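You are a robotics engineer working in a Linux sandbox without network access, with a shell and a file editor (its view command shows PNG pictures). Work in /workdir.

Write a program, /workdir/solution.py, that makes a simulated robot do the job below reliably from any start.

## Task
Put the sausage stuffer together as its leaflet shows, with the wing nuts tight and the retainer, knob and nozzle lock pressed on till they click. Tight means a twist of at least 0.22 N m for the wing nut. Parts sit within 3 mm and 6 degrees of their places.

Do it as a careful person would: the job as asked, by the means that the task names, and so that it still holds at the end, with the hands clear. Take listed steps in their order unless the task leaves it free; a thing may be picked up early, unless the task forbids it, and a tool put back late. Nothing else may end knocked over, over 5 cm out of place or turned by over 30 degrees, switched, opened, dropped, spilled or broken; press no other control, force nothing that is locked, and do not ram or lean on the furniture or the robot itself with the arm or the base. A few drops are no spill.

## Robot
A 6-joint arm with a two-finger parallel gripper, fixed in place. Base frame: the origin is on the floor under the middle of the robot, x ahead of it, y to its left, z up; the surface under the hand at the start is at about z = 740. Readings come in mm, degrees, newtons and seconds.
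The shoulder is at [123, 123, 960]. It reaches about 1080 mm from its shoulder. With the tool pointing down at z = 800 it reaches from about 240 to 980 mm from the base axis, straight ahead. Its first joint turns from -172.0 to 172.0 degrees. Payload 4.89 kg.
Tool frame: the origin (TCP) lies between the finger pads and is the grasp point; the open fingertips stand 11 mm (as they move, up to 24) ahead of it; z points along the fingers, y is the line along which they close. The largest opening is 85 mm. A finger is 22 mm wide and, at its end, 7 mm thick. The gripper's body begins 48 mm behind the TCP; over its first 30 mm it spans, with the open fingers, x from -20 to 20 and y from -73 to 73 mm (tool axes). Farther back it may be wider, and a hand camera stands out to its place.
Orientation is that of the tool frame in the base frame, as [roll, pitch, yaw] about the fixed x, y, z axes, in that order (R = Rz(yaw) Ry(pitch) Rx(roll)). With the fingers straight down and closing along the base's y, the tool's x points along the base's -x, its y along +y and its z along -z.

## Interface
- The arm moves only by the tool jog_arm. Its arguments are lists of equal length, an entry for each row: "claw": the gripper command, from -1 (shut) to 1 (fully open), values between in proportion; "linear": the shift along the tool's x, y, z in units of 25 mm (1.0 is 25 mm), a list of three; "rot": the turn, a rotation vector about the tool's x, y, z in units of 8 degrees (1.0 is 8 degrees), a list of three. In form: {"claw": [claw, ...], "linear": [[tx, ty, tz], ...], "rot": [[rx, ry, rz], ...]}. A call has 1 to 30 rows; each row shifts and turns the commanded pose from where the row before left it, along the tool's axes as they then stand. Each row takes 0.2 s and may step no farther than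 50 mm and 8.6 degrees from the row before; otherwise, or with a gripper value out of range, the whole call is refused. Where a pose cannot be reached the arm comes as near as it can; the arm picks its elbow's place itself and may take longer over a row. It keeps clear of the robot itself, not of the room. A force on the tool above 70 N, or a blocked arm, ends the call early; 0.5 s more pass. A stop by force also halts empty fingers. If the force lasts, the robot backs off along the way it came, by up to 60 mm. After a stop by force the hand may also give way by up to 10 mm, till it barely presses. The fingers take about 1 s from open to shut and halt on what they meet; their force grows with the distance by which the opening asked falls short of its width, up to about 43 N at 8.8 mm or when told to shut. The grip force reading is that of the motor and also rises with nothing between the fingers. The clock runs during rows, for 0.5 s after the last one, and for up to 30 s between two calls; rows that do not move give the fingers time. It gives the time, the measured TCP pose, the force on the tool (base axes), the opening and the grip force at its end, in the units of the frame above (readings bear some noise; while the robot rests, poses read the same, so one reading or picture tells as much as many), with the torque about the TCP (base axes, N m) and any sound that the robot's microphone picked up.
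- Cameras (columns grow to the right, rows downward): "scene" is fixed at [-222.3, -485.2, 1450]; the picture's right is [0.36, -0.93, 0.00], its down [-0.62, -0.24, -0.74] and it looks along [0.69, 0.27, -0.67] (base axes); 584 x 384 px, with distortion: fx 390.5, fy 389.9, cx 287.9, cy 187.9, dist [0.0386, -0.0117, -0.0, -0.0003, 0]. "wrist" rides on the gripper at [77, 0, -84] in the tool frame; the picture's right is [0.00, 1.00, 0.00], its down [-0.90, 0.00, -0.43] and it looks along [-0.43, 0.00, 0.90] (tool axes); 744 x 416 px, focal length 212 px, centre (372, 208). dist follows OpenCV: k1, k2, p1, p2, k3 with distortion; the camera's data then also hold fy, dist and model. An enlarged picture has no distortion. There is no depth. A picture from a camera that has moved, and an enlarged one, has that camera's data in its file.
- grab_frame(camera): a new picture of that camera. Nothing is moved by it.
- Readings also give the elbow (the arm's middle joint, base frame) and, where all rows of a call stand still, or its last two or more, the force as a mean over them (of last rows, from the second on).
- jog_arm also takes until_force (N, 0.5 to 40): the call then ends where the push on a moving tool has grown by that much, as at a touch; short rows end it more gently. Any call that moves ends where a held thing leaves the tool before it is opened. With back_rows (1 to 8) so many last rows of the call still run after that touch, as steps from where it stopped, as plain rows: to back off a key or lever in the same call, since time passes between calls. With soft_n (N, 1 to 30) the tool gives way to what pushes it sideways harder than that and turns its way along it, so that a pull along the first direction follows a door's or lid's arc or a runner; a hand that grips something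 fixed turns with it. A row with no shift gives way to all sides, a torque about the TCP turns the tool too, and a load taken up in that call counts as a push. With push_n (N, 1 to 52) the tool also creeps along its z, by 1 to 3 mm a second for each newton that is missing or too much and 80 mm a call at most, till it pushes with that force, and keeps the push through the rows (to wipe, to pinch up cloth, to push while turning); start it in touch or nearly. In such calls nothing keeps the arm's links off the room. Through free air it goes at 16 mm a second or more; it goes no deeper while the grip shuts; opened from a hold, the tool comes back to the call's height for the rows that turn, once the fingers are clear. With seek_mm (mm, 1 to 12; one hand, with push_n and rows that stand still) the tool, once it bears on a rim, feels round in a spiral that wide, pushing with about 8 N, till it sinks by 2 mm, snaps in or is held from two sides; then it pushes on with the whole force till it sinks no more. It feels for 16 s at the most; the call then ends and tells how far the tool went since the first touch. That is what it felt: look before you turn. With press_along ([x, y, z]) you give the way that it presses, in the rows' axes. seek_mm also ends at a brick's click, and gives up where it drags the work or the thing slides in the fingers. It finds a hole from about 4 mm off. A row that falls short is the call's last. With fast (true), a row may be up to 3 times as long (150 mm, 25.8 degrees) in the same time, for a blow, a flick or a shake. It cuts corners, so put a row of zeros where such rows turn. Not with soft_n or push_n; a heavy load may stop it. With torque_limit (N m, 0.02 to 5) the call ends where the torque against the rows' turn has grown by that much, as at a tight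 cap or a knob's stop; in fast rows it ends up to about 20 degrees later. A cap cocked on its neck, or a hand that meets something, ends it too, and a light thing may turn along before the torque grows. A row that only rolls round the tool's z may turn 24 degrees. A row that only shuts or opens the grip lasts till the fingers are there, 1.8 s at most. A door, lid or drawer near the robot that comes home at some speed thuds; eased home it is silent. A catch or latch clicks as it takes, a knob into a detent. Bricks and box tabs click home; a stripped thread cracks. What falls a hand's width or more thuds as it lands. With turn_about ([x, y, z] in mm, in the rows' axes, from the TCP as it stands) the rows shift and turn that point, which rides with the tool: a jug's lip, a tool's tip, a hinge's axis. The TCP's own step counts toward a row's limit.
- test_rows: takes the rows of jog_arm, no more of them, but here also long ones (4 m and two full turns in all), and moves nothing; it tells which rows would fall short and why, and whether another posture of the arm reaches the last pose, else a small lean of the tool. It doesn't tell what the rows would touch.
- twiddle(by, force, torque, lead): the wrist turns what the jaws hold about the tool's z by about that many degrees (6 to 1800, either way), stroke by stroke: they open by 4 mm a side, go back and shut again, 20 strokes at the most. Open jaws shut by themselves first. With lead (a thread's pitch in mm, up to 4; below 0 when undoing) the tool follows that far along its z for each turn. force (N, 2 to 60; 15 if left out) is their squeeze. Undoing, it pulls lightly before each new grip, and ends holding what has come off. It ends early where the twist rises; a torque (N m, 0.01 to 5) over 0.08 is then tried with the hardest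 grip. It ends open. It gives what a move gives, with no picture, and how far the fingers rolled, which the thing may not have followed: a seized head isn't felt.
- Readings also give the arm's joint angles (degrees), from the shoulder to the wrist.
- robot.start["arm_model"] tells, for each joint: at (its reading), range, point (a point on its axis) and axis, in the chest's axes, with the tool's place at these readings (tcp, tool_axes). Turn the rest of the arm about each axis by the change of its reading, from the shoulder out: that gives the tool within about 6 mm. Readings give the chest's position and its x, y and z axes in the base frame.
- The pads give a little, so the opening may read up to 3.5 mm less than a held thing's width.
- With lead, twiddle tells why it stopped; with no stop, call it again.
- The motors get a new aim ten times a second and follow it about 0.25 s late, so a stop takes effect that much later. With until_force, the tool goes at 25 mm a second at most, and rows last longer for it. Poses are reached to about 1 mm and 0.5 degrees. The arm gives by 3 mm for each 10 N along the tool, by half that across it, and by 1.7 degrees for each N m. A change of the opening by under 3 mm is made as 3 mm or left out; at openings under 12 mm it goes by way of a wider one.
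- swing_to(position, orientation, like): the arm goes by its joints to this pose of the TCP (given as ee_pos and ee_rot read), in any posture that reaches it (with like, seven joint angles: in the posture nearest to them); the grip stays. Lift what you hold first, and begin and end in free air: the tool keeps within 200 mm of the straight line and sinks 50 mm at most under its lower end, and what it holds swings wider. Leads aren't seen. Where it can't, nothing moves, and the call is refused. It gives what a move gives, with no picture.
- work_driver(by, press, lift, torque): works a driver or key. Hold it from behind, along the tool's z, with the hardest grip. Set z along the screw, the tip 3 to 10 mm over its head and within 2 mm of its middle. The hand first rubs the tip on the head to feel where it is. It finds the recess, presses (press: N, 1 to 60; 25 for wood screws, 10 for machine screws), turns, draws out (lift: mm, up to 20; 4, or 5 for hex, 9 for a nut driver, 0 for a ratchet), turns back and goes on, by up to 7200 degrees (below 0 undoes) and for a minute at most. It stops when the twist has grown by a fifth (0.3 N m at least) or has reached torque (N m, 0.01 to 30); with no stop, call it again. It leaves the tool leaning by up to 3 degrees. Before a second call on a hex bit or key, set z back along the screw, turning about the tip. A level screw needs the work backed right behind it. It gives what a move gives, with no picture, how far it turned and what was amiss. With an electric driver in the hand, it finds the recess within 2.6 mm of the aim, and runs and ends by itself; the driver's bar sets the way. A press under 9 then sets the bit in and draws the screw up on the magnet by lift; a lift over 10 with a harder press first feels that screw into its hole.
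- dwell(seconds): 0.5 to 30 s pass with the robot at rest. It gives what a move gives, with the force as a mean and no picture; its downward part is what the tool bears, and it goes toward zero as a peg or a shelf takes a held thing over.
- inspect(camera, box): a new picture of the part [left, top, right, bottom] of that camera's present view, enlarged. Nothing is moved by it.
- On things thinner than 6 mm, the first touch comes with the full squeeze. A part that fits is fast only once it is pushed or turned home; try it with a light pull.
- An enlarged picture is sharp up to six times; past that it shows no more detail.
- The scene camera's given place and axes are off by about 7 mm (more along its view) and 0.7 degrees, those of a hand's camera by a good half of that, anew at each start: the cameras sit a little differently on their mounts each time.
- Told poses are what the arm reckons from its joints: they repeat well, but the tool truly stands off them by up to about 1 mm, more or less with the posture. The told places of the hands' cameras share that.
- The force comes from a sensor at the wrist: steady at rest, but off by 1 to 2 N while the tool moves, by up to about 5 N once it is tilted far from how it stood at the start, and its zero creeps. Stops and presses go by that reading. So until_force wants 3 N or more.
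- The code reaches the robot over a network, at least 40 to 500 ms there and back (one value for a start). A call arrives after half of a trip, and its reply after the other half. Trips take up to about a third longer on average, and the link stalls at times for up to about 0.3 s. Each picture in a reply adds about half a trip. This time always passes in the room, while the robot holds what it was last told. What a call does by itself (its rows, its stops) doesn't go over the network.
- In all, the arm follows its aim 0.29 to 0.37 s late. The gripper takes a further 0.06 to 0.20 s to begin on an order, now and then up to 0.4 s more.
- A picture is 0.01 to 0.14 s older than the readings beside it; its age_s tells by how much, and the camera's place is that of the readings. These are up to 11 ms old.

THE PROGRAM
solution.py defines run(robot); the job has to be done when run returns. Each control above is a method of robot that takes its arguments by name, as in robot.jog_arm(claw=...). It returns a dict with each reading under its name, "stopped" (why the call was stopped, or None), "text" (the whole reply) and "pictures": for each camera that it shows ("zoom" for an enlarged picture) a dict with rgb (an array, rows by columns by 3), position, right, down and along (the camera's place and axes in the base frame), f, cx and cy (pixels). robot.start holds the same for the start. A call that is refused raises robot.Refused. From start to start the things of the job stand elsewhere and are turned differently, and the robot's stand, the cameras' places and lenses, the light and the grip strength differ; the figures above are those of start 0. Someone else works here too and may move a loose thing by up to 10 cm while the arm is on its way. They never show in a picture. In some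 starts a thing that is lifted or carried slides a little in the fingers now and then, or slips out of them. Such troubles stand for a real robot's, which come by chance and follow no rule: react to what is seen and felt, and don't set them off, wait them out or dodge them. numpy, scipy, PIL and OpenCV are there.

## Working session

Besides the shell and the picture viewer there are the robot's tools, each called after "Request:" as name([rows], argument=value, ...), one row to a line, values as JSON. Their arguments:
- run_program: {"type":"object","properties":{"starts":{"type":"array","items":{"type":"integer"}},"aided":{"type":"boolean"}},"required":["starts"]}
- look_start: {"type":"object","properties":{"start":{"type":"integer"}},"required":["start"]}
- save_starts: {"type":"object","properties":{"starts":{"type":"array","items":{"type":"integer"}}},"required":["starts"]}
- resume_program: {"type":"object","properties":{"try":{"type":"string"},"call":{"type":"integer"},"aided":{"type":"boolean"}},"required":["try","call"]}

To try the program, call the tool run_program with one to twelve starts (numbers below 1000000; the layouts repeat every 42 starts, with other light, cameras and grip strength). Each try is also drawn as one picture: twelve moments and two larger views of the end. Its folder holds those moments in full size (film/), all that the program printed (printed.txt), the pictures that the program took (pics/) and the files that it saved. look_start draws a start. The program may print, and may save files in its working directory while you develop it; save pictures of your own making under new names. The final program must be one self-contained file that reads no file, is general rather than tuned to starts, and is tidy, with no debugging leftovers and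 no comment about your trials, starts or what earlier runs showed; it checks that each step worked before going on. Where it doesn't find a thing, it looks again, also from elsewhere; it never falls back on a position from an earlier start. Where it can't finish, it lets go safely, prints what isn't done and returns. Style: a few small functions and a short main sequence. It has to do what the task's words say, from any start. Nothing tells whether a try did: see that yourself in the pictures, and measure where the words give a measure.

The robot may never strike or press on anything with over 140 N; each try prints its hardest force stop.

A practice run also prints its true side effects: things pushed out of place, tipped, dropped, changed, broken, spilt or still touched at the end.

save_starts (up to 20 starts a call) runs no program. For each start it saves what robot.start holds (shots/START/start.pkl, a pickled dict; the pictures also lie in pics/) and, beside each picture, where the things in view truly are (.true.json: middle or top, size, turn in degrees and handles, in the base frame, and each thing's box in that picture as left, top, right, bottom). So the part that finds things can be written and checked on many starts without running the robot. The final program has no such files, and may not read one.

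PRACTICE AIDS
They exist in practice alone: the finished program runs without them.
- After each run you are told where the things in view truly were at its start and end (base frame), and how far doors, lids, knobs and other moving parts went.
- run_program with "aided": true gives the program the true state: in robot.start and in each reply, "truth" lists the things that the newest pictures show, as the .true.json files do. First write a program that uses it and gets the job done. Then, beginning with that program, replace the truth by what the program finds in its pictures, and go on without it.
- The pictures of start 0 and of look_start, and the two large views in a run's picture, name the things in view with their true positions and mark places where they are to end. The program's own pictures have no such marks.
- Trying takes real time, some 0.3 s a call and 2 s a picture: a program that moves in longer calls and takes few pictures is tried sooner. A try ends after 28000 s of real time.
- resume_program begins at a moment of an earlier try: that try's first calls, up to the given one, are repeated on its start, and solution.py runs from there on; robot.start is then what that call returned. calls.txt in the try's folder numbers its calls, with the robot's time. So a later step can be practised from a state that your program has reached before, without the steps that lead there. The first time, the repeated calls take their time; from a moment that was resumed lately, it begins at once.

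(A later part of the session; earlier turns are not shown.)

```bash
cd /workdir/dev; cat src/e_setup.py src/f_find.py src/g_world.py src/h_grasp.py
```

```text
# ---------------------------------------------------------------- looking

def tool_axes(toward, tilt=0.0):
    """Fingers down with the camera facing the heading `toward`, then swung that way by `tilt`."""
    return turn(toward * Z) @ turn((180 - tilt) * Y)


def viewpoint(target, toward, pitch, distance, tilt=None):
    """Tool pose whose camera sees the target along the heading `toward`, `pitch` away from straight down."""
    axes = tool_axes(toward, pitch - 15 if tilt is None else tilt)
    return frame(target - distance * tool_axes(toward, pitch)[:, 2] - axes @ CAMERA_MOUNT[:3, 3], axes)


class Eye:
    """The hand camera."""

    def __init__(self, arm):
        self.arm, self.mount = arm, CAMERA_MOUNT
        picture = arm.robot.grab_frame(camera="wrist")["pictures"]["wrist"]
        self.f, self.size = picture["f"], np.array(picture["rgb"].shape[1::-1])

    def shoot(self, target, radius, blockers=()):
        """A picture that is enlarged to hold a ball of this radius round the target."""
        local = carry(inverse(self.arm.pose @ self.mount), target)
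        zoom = np.clip(self.size[1] / 2 / (self.f * radius * norm(local) / local[2] ** 2), 1.05, 6)
        half = self.size / 2 / zoom
        middle = np.clip(self.size / 2 + self.f * local[:2] / local[2], half, self.size - half)
        reply = self.arm.robot.inspect(camera="wrist", box=np.r_[middle - half, middle + half].tolist())
        SPY(self, reply)  #dev
        blockers = [(finger_shape(self.arm.gap), self.arm.pose), *blockers]
        return View(reply["pictures"]["zoom"], self.arm.pose, self.mount, blockers, norm(local))

    def calibrate(self, base, views):
        """Find the base's pose and the camera's seat on the hand together. Returns the base's pose."""
        drift, spread = np.zeros(12), (20, 20, 2, 0.02, 0.02, 10, 10, 10, 10, 1, 1, 1)
        for reach in (None, 4, 3, 2, 2, 1.5, 1.5, 1.5):
            rows = [edge_equations(view, BASE, base, view.visible(BASE, base), reach) if reach else
                    shift_equations(view, BASE, base) for view in views]
            change = solve(np.vstack(rows), drift, spread)
            base, self.mount, drift = nudged(base, change, BASE.centre), nudged(self.mount, change[6:]), drift + change
            for view in views:
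                view.pose = view.tool @ self.mount
        return base


def red_plate(view):
    """Rough pose of the base from the largest red patch of its size, or None."""
    red, green, blue = np.moveaxis(view.image + 4, 2, 0)
    mask = ((red > 1.65 * green) & (red > 1.65 * blue) & (green < 1.35 * blue)).astype("u1")
    mask = cv2.morphologyEx(mask, cv2.MORPH_CLOSE, np.ones((7, 7), "u1"))
    mask = cv2.morphologyEx(mask, cv2.MORPH_OPEN, np.ones((9, 9), "u1"))
    outlines = cv2.findContours(mask, cv2.RETR_EXTERNAL, cv2.CHAIN_APPROX_NONE)[0]
    for outline in sorted(outlines, key=cv2.contourArea, reverse=True):
        corners = cv2.boxPoints(cv2.minAreaRect(view.on_level(outline[:, 0], PLATE_TOP - 3)[:, :2].astype("f4")))
        short, long = sorted([corners[1] - corners[0], corners[2] - corners[1]], key=norm)
        if 130 < norm(short) < 200 and 195 < norm(long) < 270:
            middle = corners.mean(0)
            back = heading(short * np.sign(short @ middle))
            return frame([*middle, PLATE_TOP], turn((back - 90) * Z)) @ frame(25 * Y)
    return None



# ---------------------------------------------------------------- finding parts

class Part:
    def __init__(self, kind, pose, score=1.0):
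        self.kind, self.shape, self.pose, self.score = kind, kind.shape, pose, score

    @property
    def centre(self):
        return carry(self.pose, self.shape.centre)

    def overlaps(self, shape, pose):
        return (shape.distance(carry(inverse(pose) @ self.pose, self.shape.core)) < 0.5).mean() > 0.1


def resting_axes(kind, effort):
    """The ways in which the kind may rest: upright, commonly (effort 1), or at all (effort 2)."""
    step = min(24, np.degrees(5 / kind.shape.reach))
    for tilt in ([0], kind.tilts, range(0, 181, 30 if kind.symmetry else 15))[effort]:
        upright = tilt % 180 == 0
        for roll in range(0, kind.symmetry, 30) if effort == 2 and kind.symmetry and not upright else [0]:
            for yaw in np.arange(0, (kind.symmetry or 1) if upright else 360, step):
                yield turn(yaw * Z) @ turn(tilt * X) @ turn(roll * Z)


def best_views(views, point):
    """From each place of the camera, the view that has the point nearest to its middle."""
    chosen = {}
    for view in sorted(views, key=lambda view: np.abs(view.locate(point) / view.size - 0.5).max()):
        if view.frames(view.locate(point), 10):
            chosen.setdefault(view.station, view)
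    return list(chosen.values())


def likeness(kind, pose, views):
    """How well the pictures bear out a part of this kind at this pose, in outline and colour (0 to 1)."""
    painted = [0.0]
    for view in views:
        core = carry(pose, kind.shape.core)
        painted += list(view.values(view.paints[kind.paint], core)[view.frames(view.locate(core))])
    return agreement(kind.shape, pose, views) * min(1, 0.3 + np.mean(painted))


def spots(views, area, paint):
    """Places in the area, well apart, where most of the camera's places show sharp edges by that paint."""
    seen, busy = {}, {}
    for view in views:
        mask = view.busy & cv2.dilate(view.paints[paint], np.ones((7, 7), "u1"))
        seen[view.station] = seen.get(view.station, 0) | view.frames(view.locate(area))
        busy[view.station] = busy.get(view.station, 0) | view.values(mask, area)
    live, found = area[sum(busy.values()) > np.maximum(0.6 * sum(seen.values()), 1)], []
    while len(live):
        near = np.abs(live[:, None] - live).max(2) < 19
        most = near.sum(1).argmax()
        if near[most].sum() < 6:
            break
        found.append(live[most])
        live = live[~near[most]]
    return found


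def proposals(kind, places, views, effort):
    """Rough poses of the kind, the best first and at most one near each place."""
    shape, found = kind.shape, []
    changes = lattice(*[np.linspace(-24, 24, 21)] * 2, (-5, 0, 5, 10), [0], [0], [0])
    poses = [frame(axes=axes) @ frame(-shape.centre) for axes in resting_axes(kind, effort)]
    poses = [raised(pose, TABLE_TOP + 5 - carry(pose, shape.skin)[:, 2].min()) for pose in poses]
    for place in places:
        near = best_views(views, place + carry(poses[0], shape.centre) * Z - place * Z)
        if len(near) > 1:
            found.append(best_match(shape, [frame(place * [1, 1, 0]) @ pose for pose in poses], changes, near, kind.paint))
    return [pose for score, pose in sorted(found, key=lambda entry: -entry[0]) if score > 0.2]


def refined(kind, pose, views, tries=3):
    """The part that fits the views best near a rough pose."""
    shape, tilt, parts = kind.shape, min(12, 300 / kind.shape.reach), []
    for attempt in range(tries + 1):
        start = shake(shape, pose, views, kind.paint, (2, 2, 3, tilt, tilt, tilt)) if attempt else pose
        fitted = fit(shape, start, views, (2, 1.2, 0.6), (3, 3, 3, 5, 5, 5))
        parts.append(Part(kind, fitted, likeness(kind, fitted, views)))
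        if parts[-1].score > 0.8:
            break
    return max(parts, key=lambda part: part.score)


def identify(world, area, views):
    """Add to the world those of its missing parts that the views show in the area."""
    for view in views:
        for shape, pose in world.things() + view.blockers:
            view.discount(shape, pose, filled=shape not in (MAT, TABLE))
    for effort, enough in enumerate((0.68, 0.62, 0.5)):
        kinds = [kind for kind in world.missing() if effort != 1 or kind.tilts != (0,)]
        places = {paint: spots(views, area, paint) for paint in {kind.paint for kind in kinds}}
        found = [refined(kind, pose, best_views(views, carry(pose, kind.shape.centre)))
                 for kind in kinds for pose in proposals(kind, places[kind.paint], views, effort)[:2 * kind.count + effort]]
        for part in sorted(found, key=lambda part: -part.score):
            if part.score > enough and part.kind in world.missing() and not any(part.overlaps(other.shape, other.pose) for other in world.parts):
                world.parts.append(part)
                LOG('  found', effort, part.kind.name, round(part.score, 2), carry(inverse(world.base), part.centre).round(), round(angle_between(part.pose[:3, 2], Z)))  #dev
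                for view in views:
                    view.discount(part.shape, part.pose)


# ---------------------------------------------------------------- keeping clear

class World:
    """What is known to stand on the table."""

    def __init__(self):
        self.base, self.mats, self.fixtures, self.parts, self.fitted = None, {}, [], [], []

    def stand_base(self, base):
        self.base = base
        self.fixtures = [(BASE, base), (LEAFLET, base @ LEAFLET_POSE), (TABLE, raised(base, TABLE_TOP - PLATE_TOP))]

    def loose(self, kind=None):
        return [part for part in self.parts if part not in self.fitted and kind in (None, part.kind)]

    def missing(self):
        return [kind for kind in KINDS if sum(part.kind is kind for part in self.parts) < kind.count]

    def things(self, ignore=()):
        return self.fixtures + [(part.shape, part.pose) for part in self.parts if part not in ignore]

    def rest(self, part):
        """Take small errors out of a loose part's pose: set it level, and down on what it stands on."""
        if norm(part.pose[:2, 2]) * part.shape.reach < 0.7 and part.pose[2, 2] > 0:
            part.pose = levelled(part.pose, part.pose[2, 3])
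        poses = [raised(part.pose, height) for height in np.linspace(-2, 2, 41)]
        clear = self.room(poses, np.c_[part.shape.skin, 0 * part.shape.skin[:, 0]], self.parts, 1) >= 0
        if clear.argmax():
            part.pose = poses[clear.argmax()]

    def room(self, poses, spheres, ignore=(), limit=15.0):
        """For each pose, the least distance (up to `limit`) between the things and balls that ride with it."""
        poses = np.asarray(poses)
        centres = spheres[:, :3] @ poses[:, :3, :3].transpose(0, 2, 1) + poses[:, None, :3, 3]
        return self.gaps(centres, spheres[:, 3], ignore, limit).min(1)

    def headway(self, pose, spheres, part):
        """How far balls that ride with the pose have to rise to be clear of all but the part."""
        heights = np.arange(0, 320, 4)
        return max(heights[self.room([raised(pose, height) for height in heights], spheres, [part]) < 13], default=-4) + 4

    def gaps(self, centres, radii, ignore=(), limit=15.0):
        gaps, radii = np.full(centres.shape[:-1], float(limit)), np.broadcast_to(radii, centres.shape[:-1])
        for shape, pose in self.things(ignore):
            offsets = centres - carry(pose, shape.centre)
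            near = np.einsum("...i,...i", offsets, offsets) < (shape.reach + radii + limit) ** 2
            if near.any():
                gaps[near] = np.minimum(gaps[near], shape.distance(carry(inverse(pose), centres[near])) - radii[near])
        return gaps


class Pilot:
    """Takes the hand from place to place without touching anything."""

    def __init__(self, arm, world):
        self.arm, self.chain, self.world = arm, arm.chain, world

    def posture(self, pose):
        """Joint angles for the pose if they are well inside their ranges and keep the wrist clear, else None."""
        joints = self.chain.joints(pose)
        if joints is None or joints[2] < 14 or not 25 < joints[4] < 155:
            return None
        if (joints < self.chain.limits[:, 0] + 4).any() or (joints > self.chain.limits[:, 1] - 4).any():
            return None
        places = self.chain.links(joints)[1][1:]
        centres = np.vstack([np.linspace(a, b, 5) for a, b in zip(places, places[1:])])
        return joints if self.world.gaps(centres, 62).min() > 10 else None

    def within_reach(self, pose):
        """The pose, drawn towards the robot as far as it takes to reach it."""
        inward = unit((self.chain.root - pose[:3, 3]) * [1, 1, 0])
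        for distance in range(0, 400, 10):
            joints = self.chain.joints(frame(distance * inward) @ pose)
            if joints is not None and joints[2] > 16:
                return frame(distance * inward) @ pose
        raise Trouble("a place is out of reach")

    def bulk(self):
        """Balls that fill the hand and outline its load."""
        spheres, load = hand_balls(round(self.arm.gap)), self.arm.load
        if load:
            return np.vstack([spheres, np.c_[carry(self.arm.hold, load.shape.dots[:, :3]), load.shape.dots[:, 3]]])
        return spheres

    def above(self, pose):
        """The lowest pose straight over this one from which the hand is free to move sideways."""
        return raised(pose, self.world.headway(pose, self.bulk(), self.arm.load))

    def route(self, start, end):
        """The lowest clear way from start to end: up, across and down. None if there is none."""
        for level in min(start[2, 3], end[2, 3]) + np.arange(0, 400, 25):
            a, b = (self.within_reach(raised(pose, max(0, level - pose[2, 3]))) for pose in (start, end))
            path = [a, *self.arm.sweep(a, b), end]
            if self.world.room(tween([start, *path], 8), self.bulk(), [self.arm.load]).min() > 10:
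                return path
        return None

    def travel(self, end):
        """Rise clear, go to the pose, which lies in free air, and come to rest there. Returns whether there was a way."""
        start = self.above(self.arm.aim)
        path = self.route(start, end) if self.posture(end) is not None else None
        if path is None or not self.arm.can_follow([start, *path]):
            return False
        if self.arm.follow([start, *path], pause=3)["stopped"]:
            raise Trouble(f"the arm was stopped on its way: {self.arm.reading['stopped']}")
        return True


# ---------------------------------------------------------------- choosing a grip

SLACK = 10


@functools.cache
def grips(kind, pinch):
    """Ways to hold the kind by this pinch: the tool's poses in the part's frame, their costs, and gravity's levers."""
    tip, length, found = fingertip(pinch.width), pinch.high - pinch.low, []
    lines = lattice((-pinch.skew, pinch.skew), [0], np.linspace(pinch.low, pinch.high, 60)).reshape(2, -1, 3)
    heights = np.linspace(pinch.low, pinch.high, 7 if length < 50 else 15)
    depths = range(4, 9) if pinch.skew else (3, 5, 8, 12)
    middle = carry(inverse(pinch.seat), kind.shape.core)[:, 2].mean()
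    for swing, height, offset, depth in itertools.product(range(-174, 181, 6), heights, (-7, 0, 7), depths):
        axes = tool_axes(0, swing)
        grip = frame(height * Z - axes @ (offset, 0, tip - depth), axes)
        across, _, along = np.moveaxis(carry(inverse(grip), lines), 2, 0)
        touch = (np.abs(across) < 10.5) & (tip - 36 < along) & (along < tip)
        if touch.any(1).all():
            cost = 12 / (length * touch.mean(1).min()) + 4 / (tip - along[touch].mean()) + abs(offset) / 20
            lever = abs(lines[touch, 2].mean() - middle)
            found += [(pinch.seat @ spin(angle) @ grip, cost + pinch.skew * (angle / 9) ** 2, lever) for angle in pinch.headings]
    return [np.array(column) for column in zip(*found)]


def awkwardness(tools, steepest=70):
    """The cost of tool poses that are tilted, or that have one finger higher than the other."""
    tilt, lean = np.degrees(np.arccos(np.clip(-tools[..., 2, 2], -1, 1))), np.degrees(np.arcsin(tools[..., 2, 1].clip(-1, 1)))
    return np.where((tilt < steepest) & (np.abs(lean) < 25), (tilt / 45) ** 2 + (lean / 8) ** 2, np.inf)


def tightness(world, part, tools, spheres, steepest=70):
    """The cost of tool poses that are awkward, or that bring these balls close to anything but the part."""
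    costs = awkwardness(tools, steepest)
    live = costs < np.inf
    if live.any():
        room = world.room(tools[live], spheres, [part], 4)
        costs[live] += np.where(room > 0, 2.5 / (room.clip(0) + 1) - 0.5, np.inf)
    return costs


class Plan:
    """Take a part that lies at `start` with the tool at `pick`, where it is `width` wide, and bring it to `goal`."""

    def __init__(self, cost, width, start, pick, goal):
        self.cost, self.width, self.start, self.pick, self.goal = cost, width, start, pick, goal


def easiest(pilot, part, tools, width, rise, steepest=70):
    """The cost and index of the best of these tool poses, each to be reached from `rise` above it."""
    opened, closed = hand_balls(round(width + SLACK)), hand_balls(round(width))
    costs = tightness(pilot.world, part, tools, np.vstack([opened, closed]), steepest)
    costs += np.array([norm(twist(inverse(pilot.arm.aim) @ tool)) if cost < np.inf else 0 for tool, cost in zip(tools, costs)]) / 600
    best = np.inf, None
    for index in np.argsort(costs):
        if costs[index] >= best[0]:
            break
        way = [raised(tools[index], height) for height in np.arange(10, rise + 15, 10)]
        if all(pilot.posture(pose) is not None for pose in (tools[index], way[-1])):
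            room = pilot.world.room(way, opened, [part], 10).min()
            if room > 1:
                best = min(best, (costs[index] + 8 / room - 8 / 10, index), key=lambda entry: entry[0])
    return best


def candidates(world, part, pinch, starts, goals, steepest):
    """Grips (least cost in all, own cost, pose) that leave the fingertips room, roughly the best first."""
    poses, costs, levers = grips(part.kind, pinch)
    tips, spheres = tip_balls(pinch.width), hand_balls(round(pinch.width + 2))
    costs = costs + levers * max(norm(starts[0, :2, 2]), norm(goals[0, :2, 2])) / 25
    bounds = costs + awkwardness(starts[:, None] @ poses).min(0) + awkwardness(goals[:, None] @ poses, steepest).min(0)
    order = np.argsort(bounds)[:np.isfinite(bounds).sum()]
    for batch in np.split(order, range(400, len(order), 400)):
        least = costs[batch] + tightness(world, part, starts[:, None] @ poses[batch], tips).min(0)
        live = least < np.inf
        least[live] += tightness(world, part, goals[:, None] @ poses[batch[live]], tips, steepest).min(0)
        for rank in np.argsort(least)[:np.isfinite(least).sum()]:
            if (part.shape.distance(carry(poses[batch[rank]], spheres[:, :3])) > spheres[:, 3]).all():
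                yield least[rank], costs[batch[rank]], poses[batch[rank]]


def plan_grip(pilot, part, goals, steepest=70, pinches=None):
    """The best plan that takes the part to one of the goals. None if there is none."""
    starts, goals, plans = np.array(part.kind.variants(part.pose)), np.array(goals), []
    rise = max(40, pilot.world.headway(goals[0], part.shape.dots, part) + 10)
    for pinch in pinches or part.kind.pinches:
        patience = 600
        for least, cost, grip in candidates(pilot.world, part, pinch, starts, goals, steepest):
            patience -= 1 + 3 * len(plans)
            if patience < 0:
                break
            if all(least < plan.cost for plan in plans):
                pick_cost, pick = easiest(pilot, part, starts @ grip, pinch.width, 50)
                if pick is None:
                    continue
                place_cost, place = easiest(pilot, part, goals @ grip, pinch.width, rise, steepest)
                if place is not None:
                    plans.append(Plan(cost + pick_cost + place_cost, pinch.width, starts[pick], starts[pick] @ grip, goals[place]))
    return min(plans, key=lambda plan: plan.cost, default=None)
```

```bash
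cd /workdir/dev; cat src/i_hand.py src/ia_search.py src/j_job.py; cat harness.py x_steps.py build.py sm.py
```

```text
# ---------------------------------------------------------------- handling parts

PECKS = [radius * turn(angle * Z)[0] for radius, count in ((0, 1), (1, 6), (2, 10))
         for angle in np.linspace(0, 360, count, endpoint=False)]


class Hand:
    """Looks at parts, picks them up and sets them down. `sight` is the held part's pose as the camera last showed it."""

    def __init__(self, robot):
        self.arm, self.world, self.sight = Arm(robot), World(), None
        self.eye, self.pilot = Eye(self.arm), Pilot(self.arm, self.world)

    def picture(self, part):
        blockers = [thing for thing in self.world.things([part]) if thing[0] not in (TABLE, LEAFLET)]
        return self.eye.shoot(part.centre, part.shape.reach + 10, blockers)

    def hover(self, pose):
        if not self.pilot.travel(self.pilot.above(pose)):
            raise Trouble("there is no clear way for the arm")

    def locate(self, part):
        """Bring the part's pose up to date, looking from where the hand is and from either side of that."""
        self.arm.open_to(85)
        home, views = self.arm.aim, []
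        for shift in np.outer((60, -60, 0), unit(home[:3, 1] * [1, 1, 0])):
            if self.pilot.travel(self.pilot.above(frame(shift) @ home)):
                views.append(self.picture(part))
        seen = refined(part.kind, part.pose, views)
        SEEN("locate", self, part, seen, views)  #dev
        if seen.score < 0.5:
            raise Lost(part, "is not where it should be")
        part.pose = seen.pose

    def watch(self, least=1.0):
        """Look at the held part, and allow for it if it has slid by more than `least` mm. Returns whether it has."""
        arm, part = self.arm, self.arm.load
        view, axes = self.picture(part), arm.pose[:3, :3]
        slides = lattice(range(-8, 9), [0], range(-8, 9), [0], range(-15, 16, 3), [0])
        rough = best_match(part.shape, [part.pose], (slides.reshape(-1, 3) @ axes.T).reshape(-1, 6), [view])[1]
        fits = [fit(part.shape, pose, [view], (2, 1.2, 0.6, 0.4), (3, 3, 3, 5, 5, 5)) for pose in (arm.pose @ self.sight, rough)]
        scores = np.array([agreement(part.shape, pose, [view]) for pose in fits]) + (0.05, 0)
        seen = inverse(arm.pose) @ fits[scores.argmax()]
        before, after = (carry(inverse(self.eye.mount) @ pose, part.shape.core) for pose in (self.sight, seen))
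        slid = np.percentile(norm(np.cross(after - before, unit(before))), 80)
        WATCH(self, part, view, seen, scores, slid)  #dev
        if scores.max() < 0.45:
            raise Trouble(f"the {part.kind.name} does not sit in the fingers as it should")
        if slid > least:
            arm.hold = seen @ inverse(self.sight) @ arm.hold
            part.pose = arm.pose @ arm.hold
        if slid > least or least > 1:
            self.sight = seen
        return slid > least

    def take(self, part, plan):
        """Grip the part as planned and lift it."""
        arm = self.arm
        self.hover(plan.pick)
        if likeness(part.kind, part.pose, [self.picture(part)]) < 0.3:
            raise Lost(part, "has been moved")
        arm.open_to(plan.width + SLACK)
        if arm.follow([raised(plan.pick, 4)], stride=5, until_force=5)["stopped"]:
            raise Trouble(f"the fingers met something on their way to the {part.kind.name}")
        arm.shift(plan.pick[:3, 3] - arm.pose[:3, 3], stride=2, pause=2)
        arm.settle(plan.pick[:3, 3])
        spare = carry(plan.pick, tip_balls(plan.width)[:, :3])[:, 2].min() - 1.5 - carry(part.pose, part.shape.skin)[:, 2].min()
        if part.kind in SLIGHT and -0.5 < spare < 4:
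            arm.shift(-(spare + 3) * Z, stride=1, until_force=4)
        arm.grip(plan.width)
        LOG("  at pick", round(spare, 1), arm.pose[:3, 3] - plan.pick[:3, 3], arm.reading["wrist_force"], arm.gap, arm.reading["finger_force"])  #dev
        if not part.kind.soft and abs(arm.gap - plan.width) > 3.5:
            raise Trouble(f"the fingers did not get hold of the {part.kind.name}")
        hold = inverse(arm.pose) @ plan.start
        hold[1, 3] = (inverse(plan.pick) @ plan.start)[1, 3]
        arm.load, arm.hold, self.sight = part, hold, hold
        arm.follow([], pause=1)
        if part.kind.soft:
            part.shape = part.shape.squashed(1 - 9.3 / plan.width)
        self.watch(2.5)
        arm.follow([raised(arm.aim, 15)], stride=5)
        self.hover(arm.aim)
        self.watch()

    def bring(self, goal):
        """Carry the held part until it is over the goal."""
        for _ in range(4):
            self.hover(goal @ inverse(self.arm.hold))
            if not self.watch():
                return
        raise Trouble(f"the {self.arm.load.kind.name} keeps sliding in the fingers")

    def lower(self, goal):
        """Lower the held part on to the goal, trying round about where it meets a rim. Returns whether it got there."""
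        arm, part, pecks = self.arm, self.arm.load, 0
        while pecks < len(PECKS):
            height = part.pose[2, 3] - goal[2, 3]
            arm.settle(goal[:3, 3] + PECKS[pecks] + height * Z, arm.hold[:3, 3])
            leg = height + 1 if height < 25 else min(height - 12, 58)
            stopped = arm.follow([raised(arm.aim, -leg)], stride=2, until_force=4)["stopped"]
            LOG("  lower", round(part.pose[2, 3] - goal[2, 3], 1), "off", part.pose[:2, 3] - goal[:2, 3], arm.reading["wrist_force"], bool(stopped), arm.reading.get("heard"))  #dev
            if part.pose[2, 3] - goal[2, 3] < 2:
                return True
            if stopped:
                arm.shift(3 * Z)
                if pecks % 6 == 0 and self.watch():
                    arm.follow([frame(part.pose[:3, 3], goal[:3, :3]) @ inverse(arm.hold)], stride=2)
                    pecks -= 1
                pecks += 1
        return False

    def release(self):
        """Open the fingers and rise clear."""
        arm = self.arm
        squeeze = 10 if arm.load and arm.load.kind.soft else 0
        if arm.load:
            arm.unload()
        arm.open_to(arm.gap + squeeze + SLACK)
        arm.follow([self.pilot.above(raised(arm.aim, 30))], stride=12)


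# ---------------------------------------------------------------- getting to know the table

SURVEYS = [(325, -65), (-325, -65), (0, -110)], [(400, -20), (-400, -20), (230, -120), (-230, -120)]


def spot_base(hand):
    """Rough pose of the base, from either camera and from several places."""
    arm = hand.arm
    arm.follow([raised(arm.pose, max(0, 1100 - arm.pose[2, 3]))], pause=3)
    for toward in (-20, 20, -60, 60):
        for camera in ("wrist", "scene"):
            base = red_plate(View(arm.robot.grab_frame(camera=camera)["pictures"][camera]))
            if base is not None:
                return base
        hand.pilot.travel(frame(turn(toward * Z) @ (480, 0, 1130), tool_axes(toward)))
    raise Trouble("the stuffer's base is nowhere to be seen")


def measure_base(hand, base):
    """Look at the base from all round, which also shows how the camera sits on the hand."""
    eye, world, views = hand.eye, hand.world, []
    for yaw, pitch, distance, tilt in ((0, 12, 350, -3), (80, 45, 400, 30), (80, 5, 340, 0), (0, 60, 330, 35),
                                       (0, 10, 280, -20), (-80, 5, 340, 0), (-80, 45, 400, 30)):
        world.stand_base(base)
        middle = carry(base, (0, -25, 70))
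        if hand.pilot.travel(hand.pilot.within_reach(viewpoint(middle, heading(base[:3, 1]) + yaw, pitch, distance, tilt))):
            views.append(eye.shoot(middle, 135))
            seen = red_plate(views[0]) if len(views) == 1 else None
            if seen is not None:
                base = fit(BASE, seen, views, (10, 6, 3, 2), (20, 20, 2, 0.02, 0.02, 10))
    world.stand_base(eye.calibrate(base, views))
    LOG("base", world.base[:3, 3], np.round([agreement(BASE, world.base, [view]) for view in views], 2))  #dev
    return len(views) > 3 and agreement(BASE, world.base, views) > 0.65


def overlook(hand, x, y):
    """Pictures of the table round a place in the base's frame, from four sides."""
    base, views = hand.world.base, []
    hand.arm.open_to(85)
    for aside, back in ((-130, -150), (-130, 90), (130, 90), (130, -150)):
        axes = tool_axes(heading(base[:3, 1]), heading([350, -back]) - 10)
        pose = frame(carry(base, (x + aside * np.copysign(1, x), y + back, 350)) - axes @ CAMERA_MOUNT[:3, 3], axes)
        if hand.pilot.travel(hand.pilot.above(hand.pilot.within_reach(pose))):
            views += [hand.eye.shoot(target, 90) for target in carry(base, lattice((x - 95, x + 95), (y - 115, y, y + 115), [10]))]
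    return views


def find_mat(world, side, views):
    rough = [world.base @ frame((298 * side, -55, MAT_TOP - PLATE_TOP)) @ spin(yaw) for yaw in range(-6, 7, 2)]
    shifts = lattice(*[range(-30, 31, 2)] * 2, *[[0]] * 4)
    mat = fit(MAT, best_match(MAT, rough, shifts, views)[1], views, (5, 3, 2, 1), (30, 30, 0.1, 0.02, 0.02, 10))
    world.fixtures += [(MAT, mat), (STANDS if side > 0 else RAILS, mat)]
    world.mats[side] = mat


def survey(hand, x, y):
    """Bring what is known of the loose parts round a place in the base's frame up to date."""
    world, views = hand.world, overlook(hand, x, y)
    if abs(x) > 300 and np.sign(x) not in world.mats:
        find_mat(world, np.sign(x), views)
    for part in world.loose():
        near = best_views(views, part.centre)
        if len(near) > 2 and refined(part.kind, part.pose, near, 0).score < 0.45:
            world.parts.remove(part)
    identify(world, carry(world.base, lattice(np.arange(x - 230, x + 231, 4), np.arange(-248, y + 171, 4), [-3])), views)


def search(hand, near):
    """Survey the table, beginning near a point, until no part is missing."""
    near = carry(inverse(hand.world.base), near)[:2]
    for x, y in [place for places in SURVEYS for place in sorted(places, key=lambda place: norm(place - near))]:
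        if hand.world.missing():
            survey(hand, x, y)


# ---------------------------------------------------------------- the job

class Step:
    """Put a part of this kind at `place` in the base's frame, in line with the part of kind `on` if given.

    It is let go `drop` above its place; `finish` is what makes it fast before that.
    """

    def __init__(self, kind, place, on=None, drop=0, finish=None, axes=None):
        self.kind, self.place, self.on, self.drop, self.finish = kind, frame(place, axes), on, drop, finish
        self.part = None


class Job:
    def __init__(self, robot):
        self.hand = Hand(robot)
        self.arm, self.world, self.pilot = self.hand.arm, self.hand.world, self.hand.pilot

    def seat(self, step):
        """Where the step's part is to end."""
        anchors = [levelled(part.pose, self.world.base[2, 3]) for part in self.world.fitted if part.kind is step.on]
        return (*anchors, self.world.base)[0] @ step.place

    def goals(self, step):
        """The poses at which the step's part may be let go."""
        goal = raised(self.seat(step), step.drop)
        return [goal @ spin(angle) for angle in range(0, 360, 15)] if step.kind is NUT else step.kind.variants(goal)

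    def free_places(self, part):
        """Places on the mats that are far from other things and near the part, the best first."""
        places = np.vstack([carry(pose, lattice(range(-100, 101, 25), range(-60, 116, 25), [0]))
                            for shape, pose in self.world.fixtures if shape is MAT])
        room = np.min([norm((places - other.centre)[:, :2]) - other.shape.reach
                       for other in self.world.parts if other is not part], axis=0)
        return places[np.argsort(0.1 * norm(places - part.centre) - np.minimum(room, 80))]

    def detours(self, part):
        """Sets of poses at which the part could be set down to be taken anew, the most helpful first."""
        on_side = [turn(90 * axis) for axis in (X, -X, Y, -Y)] if part.pose[2, 2] < -0.3 else []
        for ways in filter(None, ([np.eye(3)], on_side, [part.kind.variants(part.pose)[0][:3, :3]])):
            rests = [frame(axes=turn(yaw * Z) @ way) @ frame(-part.shape.centre) for way in ways for yaw in range(0, 360, 15)]
            rests = [raised(rest, -carry(rest, part.shape.skin)[:, 2].min()) for rest in rests]
            for place in self.free_places(part)[[0, 6]]:
                yield [frame(place) @ rest for rest in rests
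                       if abs(rest[2, 2]) > 0.95 or angle_between(rest[:2, 2], -place[:2]) < 35]

    def plan(self, part, step):
        """A plan that brings the part to its place, or else one that sets it down where it is easier to take."""
        self.world.rest(part)
        direct = plan_grip(self.pilot, part, self.goals(step), *((3, [WINGS]) if step.kind is NUT else ()))
        plans = [direct]
        for goals in self.detours(part):
            if any(plan and plan.cost < 12 for plan in plans):
                break
            plans.append(plan_grip(self.pilot, part, goals))
        if not any(plans):
            raise Trouble(f"there is no way to grip the {part.kind.name}")
        best = min(filter(None, plans), key=lambda plan: plan.cost)
        return best, best is direct

    def check(self, part, step):
        """Look whether the part sits in its place."""
        self.hand.locate(part)
        off = inverse(self.seat(step)) @ part.pose
        shift = norm(carry(off, part.shape.centre) - part.shape.centre)
        LOG("  result", off[:3, 3], round(shift, 1), round(angle_between(off[:3, 2], Z), 1))  #dev
        if shift > 3 or angle_between(off[:3, 2], Z) > 5:
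            raise Trouble(f"the {part.kind.name} does not sit in its place")

    def attempt(self, step):
        """Take a part to its place, or to where it is easier to take. Returns whether the step is done."""
        hand = self.hand
        part = self.world.loose(step.kind)[0]
        hand.hover(raised(self.plan(part, step)[0].pick, 40))
        hand.locate(part)
        plan, direct = self.plan(part, step)
        LOG("  plan", direct, round(plan.cost, 1), "w", plan.width, "tilt", round(angle_between(plan.pick[:3, 2], -Z)), "origin in tool", (inverse(plan.pick) @ plan.start)[:3, 3])  #dev
        self.source = plan.start
        hand.take(part, plan)
        hand.bring(plan.goal)
        if not hand.lower(plan.goal) and direct:
            raise Trouble(f"the {part.kind.name} does not go in")
        if direct and step.finish:
            step.finish(hand, plan.goal)
        hand.release()
        if direct:
            part.pose = raised(part.pose, self.seat(step)[2, 3] - part.pose[2, 3])
            self.check(part, step)
            self.world.fitted.append(part)
        return direct

    def recover(self, trouble):
        """Put back what the hand holds, rise clear, and give up the idea of where a lost part is."""
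        print(f"Trying again: {trouble}.")
        hand, arm = self.hand, self.arm
        try:
            if arm.load:
                hand.hover(self.source @ inverse(arm.hold))
                arm.follow([raised(self.source, -5) @ inverse(arm.hold)], stride=2, until_force=4)
        except Lost as lost:
            trouble = lost
        hand.release()
        if isinstance(trouble, Lost):
            self.world.parts.remove(trouble.part)
            search(hand, trouble.part.centre)

    def install(self, step):
        for _ in range(8):
            if not self.world.loose(step.kind):
                search(self.hand, self.arm.pose[:3, 3])
            if not self.world.loose(step.kind):
                raise Trouble(f"the {step.kind.name} is nowhere to be seen")
            try:
                if self.attempt(step):
                    return
            except Trouble as trouble:
                self.recover(trouble)
        raise Trouble(f"the {step.kind.name} could not be fitted")


def click(hand, goal):
    """Press the held part down until it snaps home."""
    arm = hand.arm
    for _ in range(12):
        reading = arm.follow([raised(arm.aim, -1.5)], pause=2)
        LOG("  press", round(arm.load.pose[2, 3] - goal[2, 3], 1), reading["wrist_force"], reading.get("heard"))  #dev
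        if reading["wrist_force"][2] > 35 or reading.get("heard"):
            break
    arm.shift(0 * Z)


def screw(hand, goal):
    """Run the held nut down its stud by half turns, and tighten it."""
    arm, nut = hand.arm, hand.arm.load
    arm.shift(-8 * Z, stride=1, until_force=4)
    LOG("  nut at", carry(inverse(hand.world.base), nut.pose[:3, 3]), arm.joints[5])  #dev
    for stroke in range(18):
        stopped = arm.roll(90 - arm.joints[5], 15, push_n=3, torque_limit=0.15)["stopped"]
        LOG("  stroke", stroke, carry(inverse(hand.world.base), arm.pose[:3, 3]), arm.joints[5], arm.gap, arm.reading["wrist_force"], arm.reading["torque"], arm.reading.get("heard"), stopped)  #dev
        if stopped:
            break
        arm.open_to(48)
        arm.roll(-180)
        arm.settle(goal[:3, 3] + (fingertip(WINGS.width) + 3.5 + max(0, 7 - 0.6 * stroke)) * Z)
        arm.open_to(12, -5)
    for _ in range(20):
        torque = arm.roll(3)["torque"][2]
        LOG("  tighten", arm.joints[5], torque)  #dev
        if torque > 0.38:
            break


STEPS = [
    Step(CUP, (0, 0, 0)),
    Step(GASKET, (0, 0, 32), CUP, drop=15),
    Step(PLUNGER, (0, 0, 37), CUP),
    Step(SEAL, (0, 0, 45), PLUNGER, drop=2),
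    Step(RETAINER, (0, 0, 51), PLUNGER, finish=click),
    Step(BARREL, (0, 0, 37), CUP),
    Step(HEAD, (0, 0, 157)),
    Step(BUSH, (0, 0, 159)),
    *[Step(WASHER, (side * POST_X, 0, 169), drop=6) for side in SIDES],
    *[Step(NUT, (side * POST_X, 0, 172), drop=11, finish=screw) for side in SIDES],
    Step(KNOB, (0, 0, 201), PLUNGER, finish=click),
    Step(STEEL, (0, -50.5, 16), CUP, axes=turn(90 * X)),
    Step(LOCK, (0, -42, 32), CUP, finish=click),
    Step(WIDE, (-PEG_X, PEG_Y, 0)),
    Step(THIN, (PEG_X, PEG_Y, 0))]
import pickle, time, traceback
np.set_printoptions(suppress=True,linewidth=200,precision=2)
KIND={k.name:k for k in KINDS}
def cached(robot):
    if RESUME: return RESUME
    return CACHE.get(str(np.round(robot.start['pictures']['scene']['position']).astype(int).tolist()))
def from_cache(robot, world, eye):
    C=cached(robot);eye.mount=np.array(C['mount']);base=np.array(C['base'])
    world.stand_base(base);world.mats={1:np.array(C['mats'][0]),-1:np.array(C['mats'][1])};world.fixtures+=[(MAT,world.mats[1]),(MAT,world.mats[-1]),(STANDS,world.mats[1]),(RAILS,world.mats[-1])]
    world.parts=[Part(KIND[n],np.array(P)) for n,P in C['parts']]
    return base
class _Dump:
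    n=0
    def append(s,e):
        s.n+=1
        with open('dump.pkl','ab') as f: pickle.dump(e,f)
DUMP=_Dump()
def LOG(*a): print(*a,flush=True)
def pack(v): return dict(jpg=cv2.imencode('.jpg',v.rgb,[cv2.IMWRITE_JPEG_QUALITY,97,cv2.IMWRITE_JPEG_SAMPLING_FACTOR,cv2.IMWRITE_JPEG_SAMPLING_FACTOR_444])[1],f=v.f,centre=v.centre,pose=v.pose,tool=v.tool,shrink=v.shrink)
def delta(a,b,tool,shape):
    R=tool[:3,:3]; return np.r_[R.T@(carry(b,shape.centre)-carry(a,shape.centre)), R.T@np.degrees(np.cross(a[:3,2],b[:3,2]))].round(1)
def SEEN(tag,hand,part,seen,views):
    LOG(f'  #{DUMP.n} {tag} {part.kind.name} {seen.score:.2f} moved',(seen.centre-part.centre).round(1),'tilt',round(angle_between(seen.pose[:3,2],Z),1),'at',carry(inverse(hand.world.fixtures[0][1]),seen.pose[:3,3]).round(1),TRUE(hand,seen))
    DUMP.append((tag,part.kind.name,seen.pose,hand.arm.gap,[pack(v) for v in views]))
def WATCH(hand,part,view,seen,scores,slid):
    T=hand.arm.pose
    LOG(f'  #{DUMP.n} watch',scores.round(2),f'slid {slid:.1f}',delta(T@hand.sight,T@seen,T,part.shape),'gap',hand.arm.gap,hand.arm.reading['finger_force'],TRUE(hand,part))
    DUMP.append(('watch',part.kind.name,part.pose,hand.arm.gap,[pack(view)]))
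_last={}
def SPY(eye,reply):
    eye.last=reply
    for u in reply.get('truth',[]):
        n=u['name'];c=np.array(u['centre']);old=_last.setdefault(n,[])
        if all(norm(c-o)>4 for o in old):
            if len(old)>=(KIND[n].count if n in KIND else 1) and n!=CURRENT[0]: LOG('  !! MOVED',n,old[-1],c,'tilt',u['tilt'],'t',eye.arm.reading['time'],'hand',eye.arm.pose[:3,3].round())
            old.append(c)
CURRENT=[None]
def dump(): pass

def save_state(job,k):
    r=lambda P:np.round(P,6).tolist();w=job.world
    pickle.dump(dict(step=k,time=job.arm.reading['time'],claw=job.arm.claw,base=r(w.base),mount=r(job.hand.eye.mount),mats=[r(w.mats[1]),r(w.mats[-1])],load=(w.parts.index(job.arm.load),r(job.arm.hold)) if job.arm.load else None,parts=[(p.kind.name,r(p.pose)) for p in w.parts],fitted=[w.parts.index(p) for p in w.fitted]),open(f'state{k}.pkl','wb'))
def resumed(robot):
    job=Job(robot);from_cache(robot,job.world,job.hand.eye);C=cached(robot)
    job.world.fitted=[job.world.parts[i] for i in C.get('fitted',[])];job.arm.claw=C.get('claw',1.)
    if C.get('load'): job.arm.load=job.world.parts[C['load'][0]];job.arm.hold=np.array(C['load'][1])
    global JOB;JOB=job
    return job,C.get('step',0)
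def TRUE(hand,part):
    T=[u for u in hand.eye.last.get('truth',[]) if u['name']==part.kind.name]
    if not T: return 'unseen'
    u=min(T,key=lambda u:norm(np.array(u['centre'])-part.centre))
    return f"TRUE-est {(np.array(u['centre'])-part.centre).round(1)} tilt {u['tilt']}/{angle_between(part.pose[:3,2],Z):.0f}"
def run(robot):
    cv2.setNumThreads(1)
    job,first=resumed(robot)
    try:
        for k in range(first,17):
            CURRENT[0]=STEPS[k].kind.name
            save_state(job,k);LOG('==',k,STEPS[k].kind.name,job.arm.reading['time'],'cpu',round(time.process_time()));job.install(STEPS[k])
        save_state(job,17);LOG('ALL DONE',job.arm.reading['time'],'cpu',round(time.process_time()))
    except Exception: traceback.print_exc()
    LOG('\n'*3+' '*3000)
import sys,glob
src=''.join(open(p).read() for p in sorted(glob.glob('/workdir/dev/src/*.py'))).rstrip('\n')+'\n'
if len(sys.argv)>1:
    R=None
    if len(sys.argv)>3:
        import pickle
        d=glob.glob(f'/workdir/runs/{sys.argv[2]}*')[0];R=pickle.load(open(f'{d}/state{sys.argv[3]}.pkl','rb'))
        L=[l.split() for l in open(d+'/calls.txt') if l[0].isdigit()]
        print('resume',d,'call',[l[0] for l in L if abs(float(l[1])-R['time'])<.06])
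    src+='\n\nRESUME='+repr(R)+'\nCACHE='+open('/workdir/dev/cache.txt').read()+'\n'+open('/workdir/dev/harness.py').read()+'\n'+open(sys.argv[1]).read()
else:
    src=''.join(l for l in src.splitlines(True) if not l.rstrip().endswith('#dev'))
open('/workdir/solution.py','w').write(src)
compile(src,'solution.py','exec')
# summary of runs: sm.py 025 [starts...]  (-v: also results)
import sys,glob,re
import numpy as np
args=[a for a in sys.argv[2:] if a[0]!='-']
for d in sorted(glob.glob(f'/workdir/runs/{sys.argv[1]}_start*'),key=lambda d:int(d.split('start')[1])):
    if args and d.split('start')[1] not in args: continue
    print('#####',d.split('/')[-1]);cur='';pecks=0;line=''
    L=open(d+'/printed.txt').read().splitlines()
    been=[]
    for l in L:
        if '!! MOVED' in l:
            a,b=[np.array(x.split(),float) for x in re.findall(r'\[(.*?)\]',l)[:2]];rep=any(np.linalg.norm(b-o)<4 for o in been) or 'washer' in l and b[2]>900 or 'nut' in l and b[2]>900;been+=[a,b]
            if rep: continue
        if l.startswith('=='):
            w=l.split();line+=f"{'('+str(pecks)+')' if pecks>1 else ''} {w[1]}@{float(w[-3]):.0f}";cur=l;pecks=0;continue
        show=False
        if l.startswith('  lower') and 'True' in l: pecks+=1
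        if l.startswith(('Trying','ALL','  !!','Not ','Traceback')) or re.match(r'\S*(Error|Trouble|Refused|Lost)',l): show=True
        m=re.search(r'slid ([\d.]+)',l);t=re.search(r'TRUE-est \[(.*?)\]',l)
        if t and np.linalg.norm(np.array(t.group(1).split(),float))>2.2: show=True
        if m and float(m.group(1))>(2.5 if prev.startswith('  at pick') else 1): show=True
        r=re.match(r'  result \[.*\] (\S+) (\S+)',l)
        if r and (float(r.group(1))>1.6 or float(r.group(2))>2): show=True
        if show:
            if cur: print(cur[:30]);cur=''
            print(re.sub(r' +',' ',l)[:170])
        prev=l
    print(line)
```

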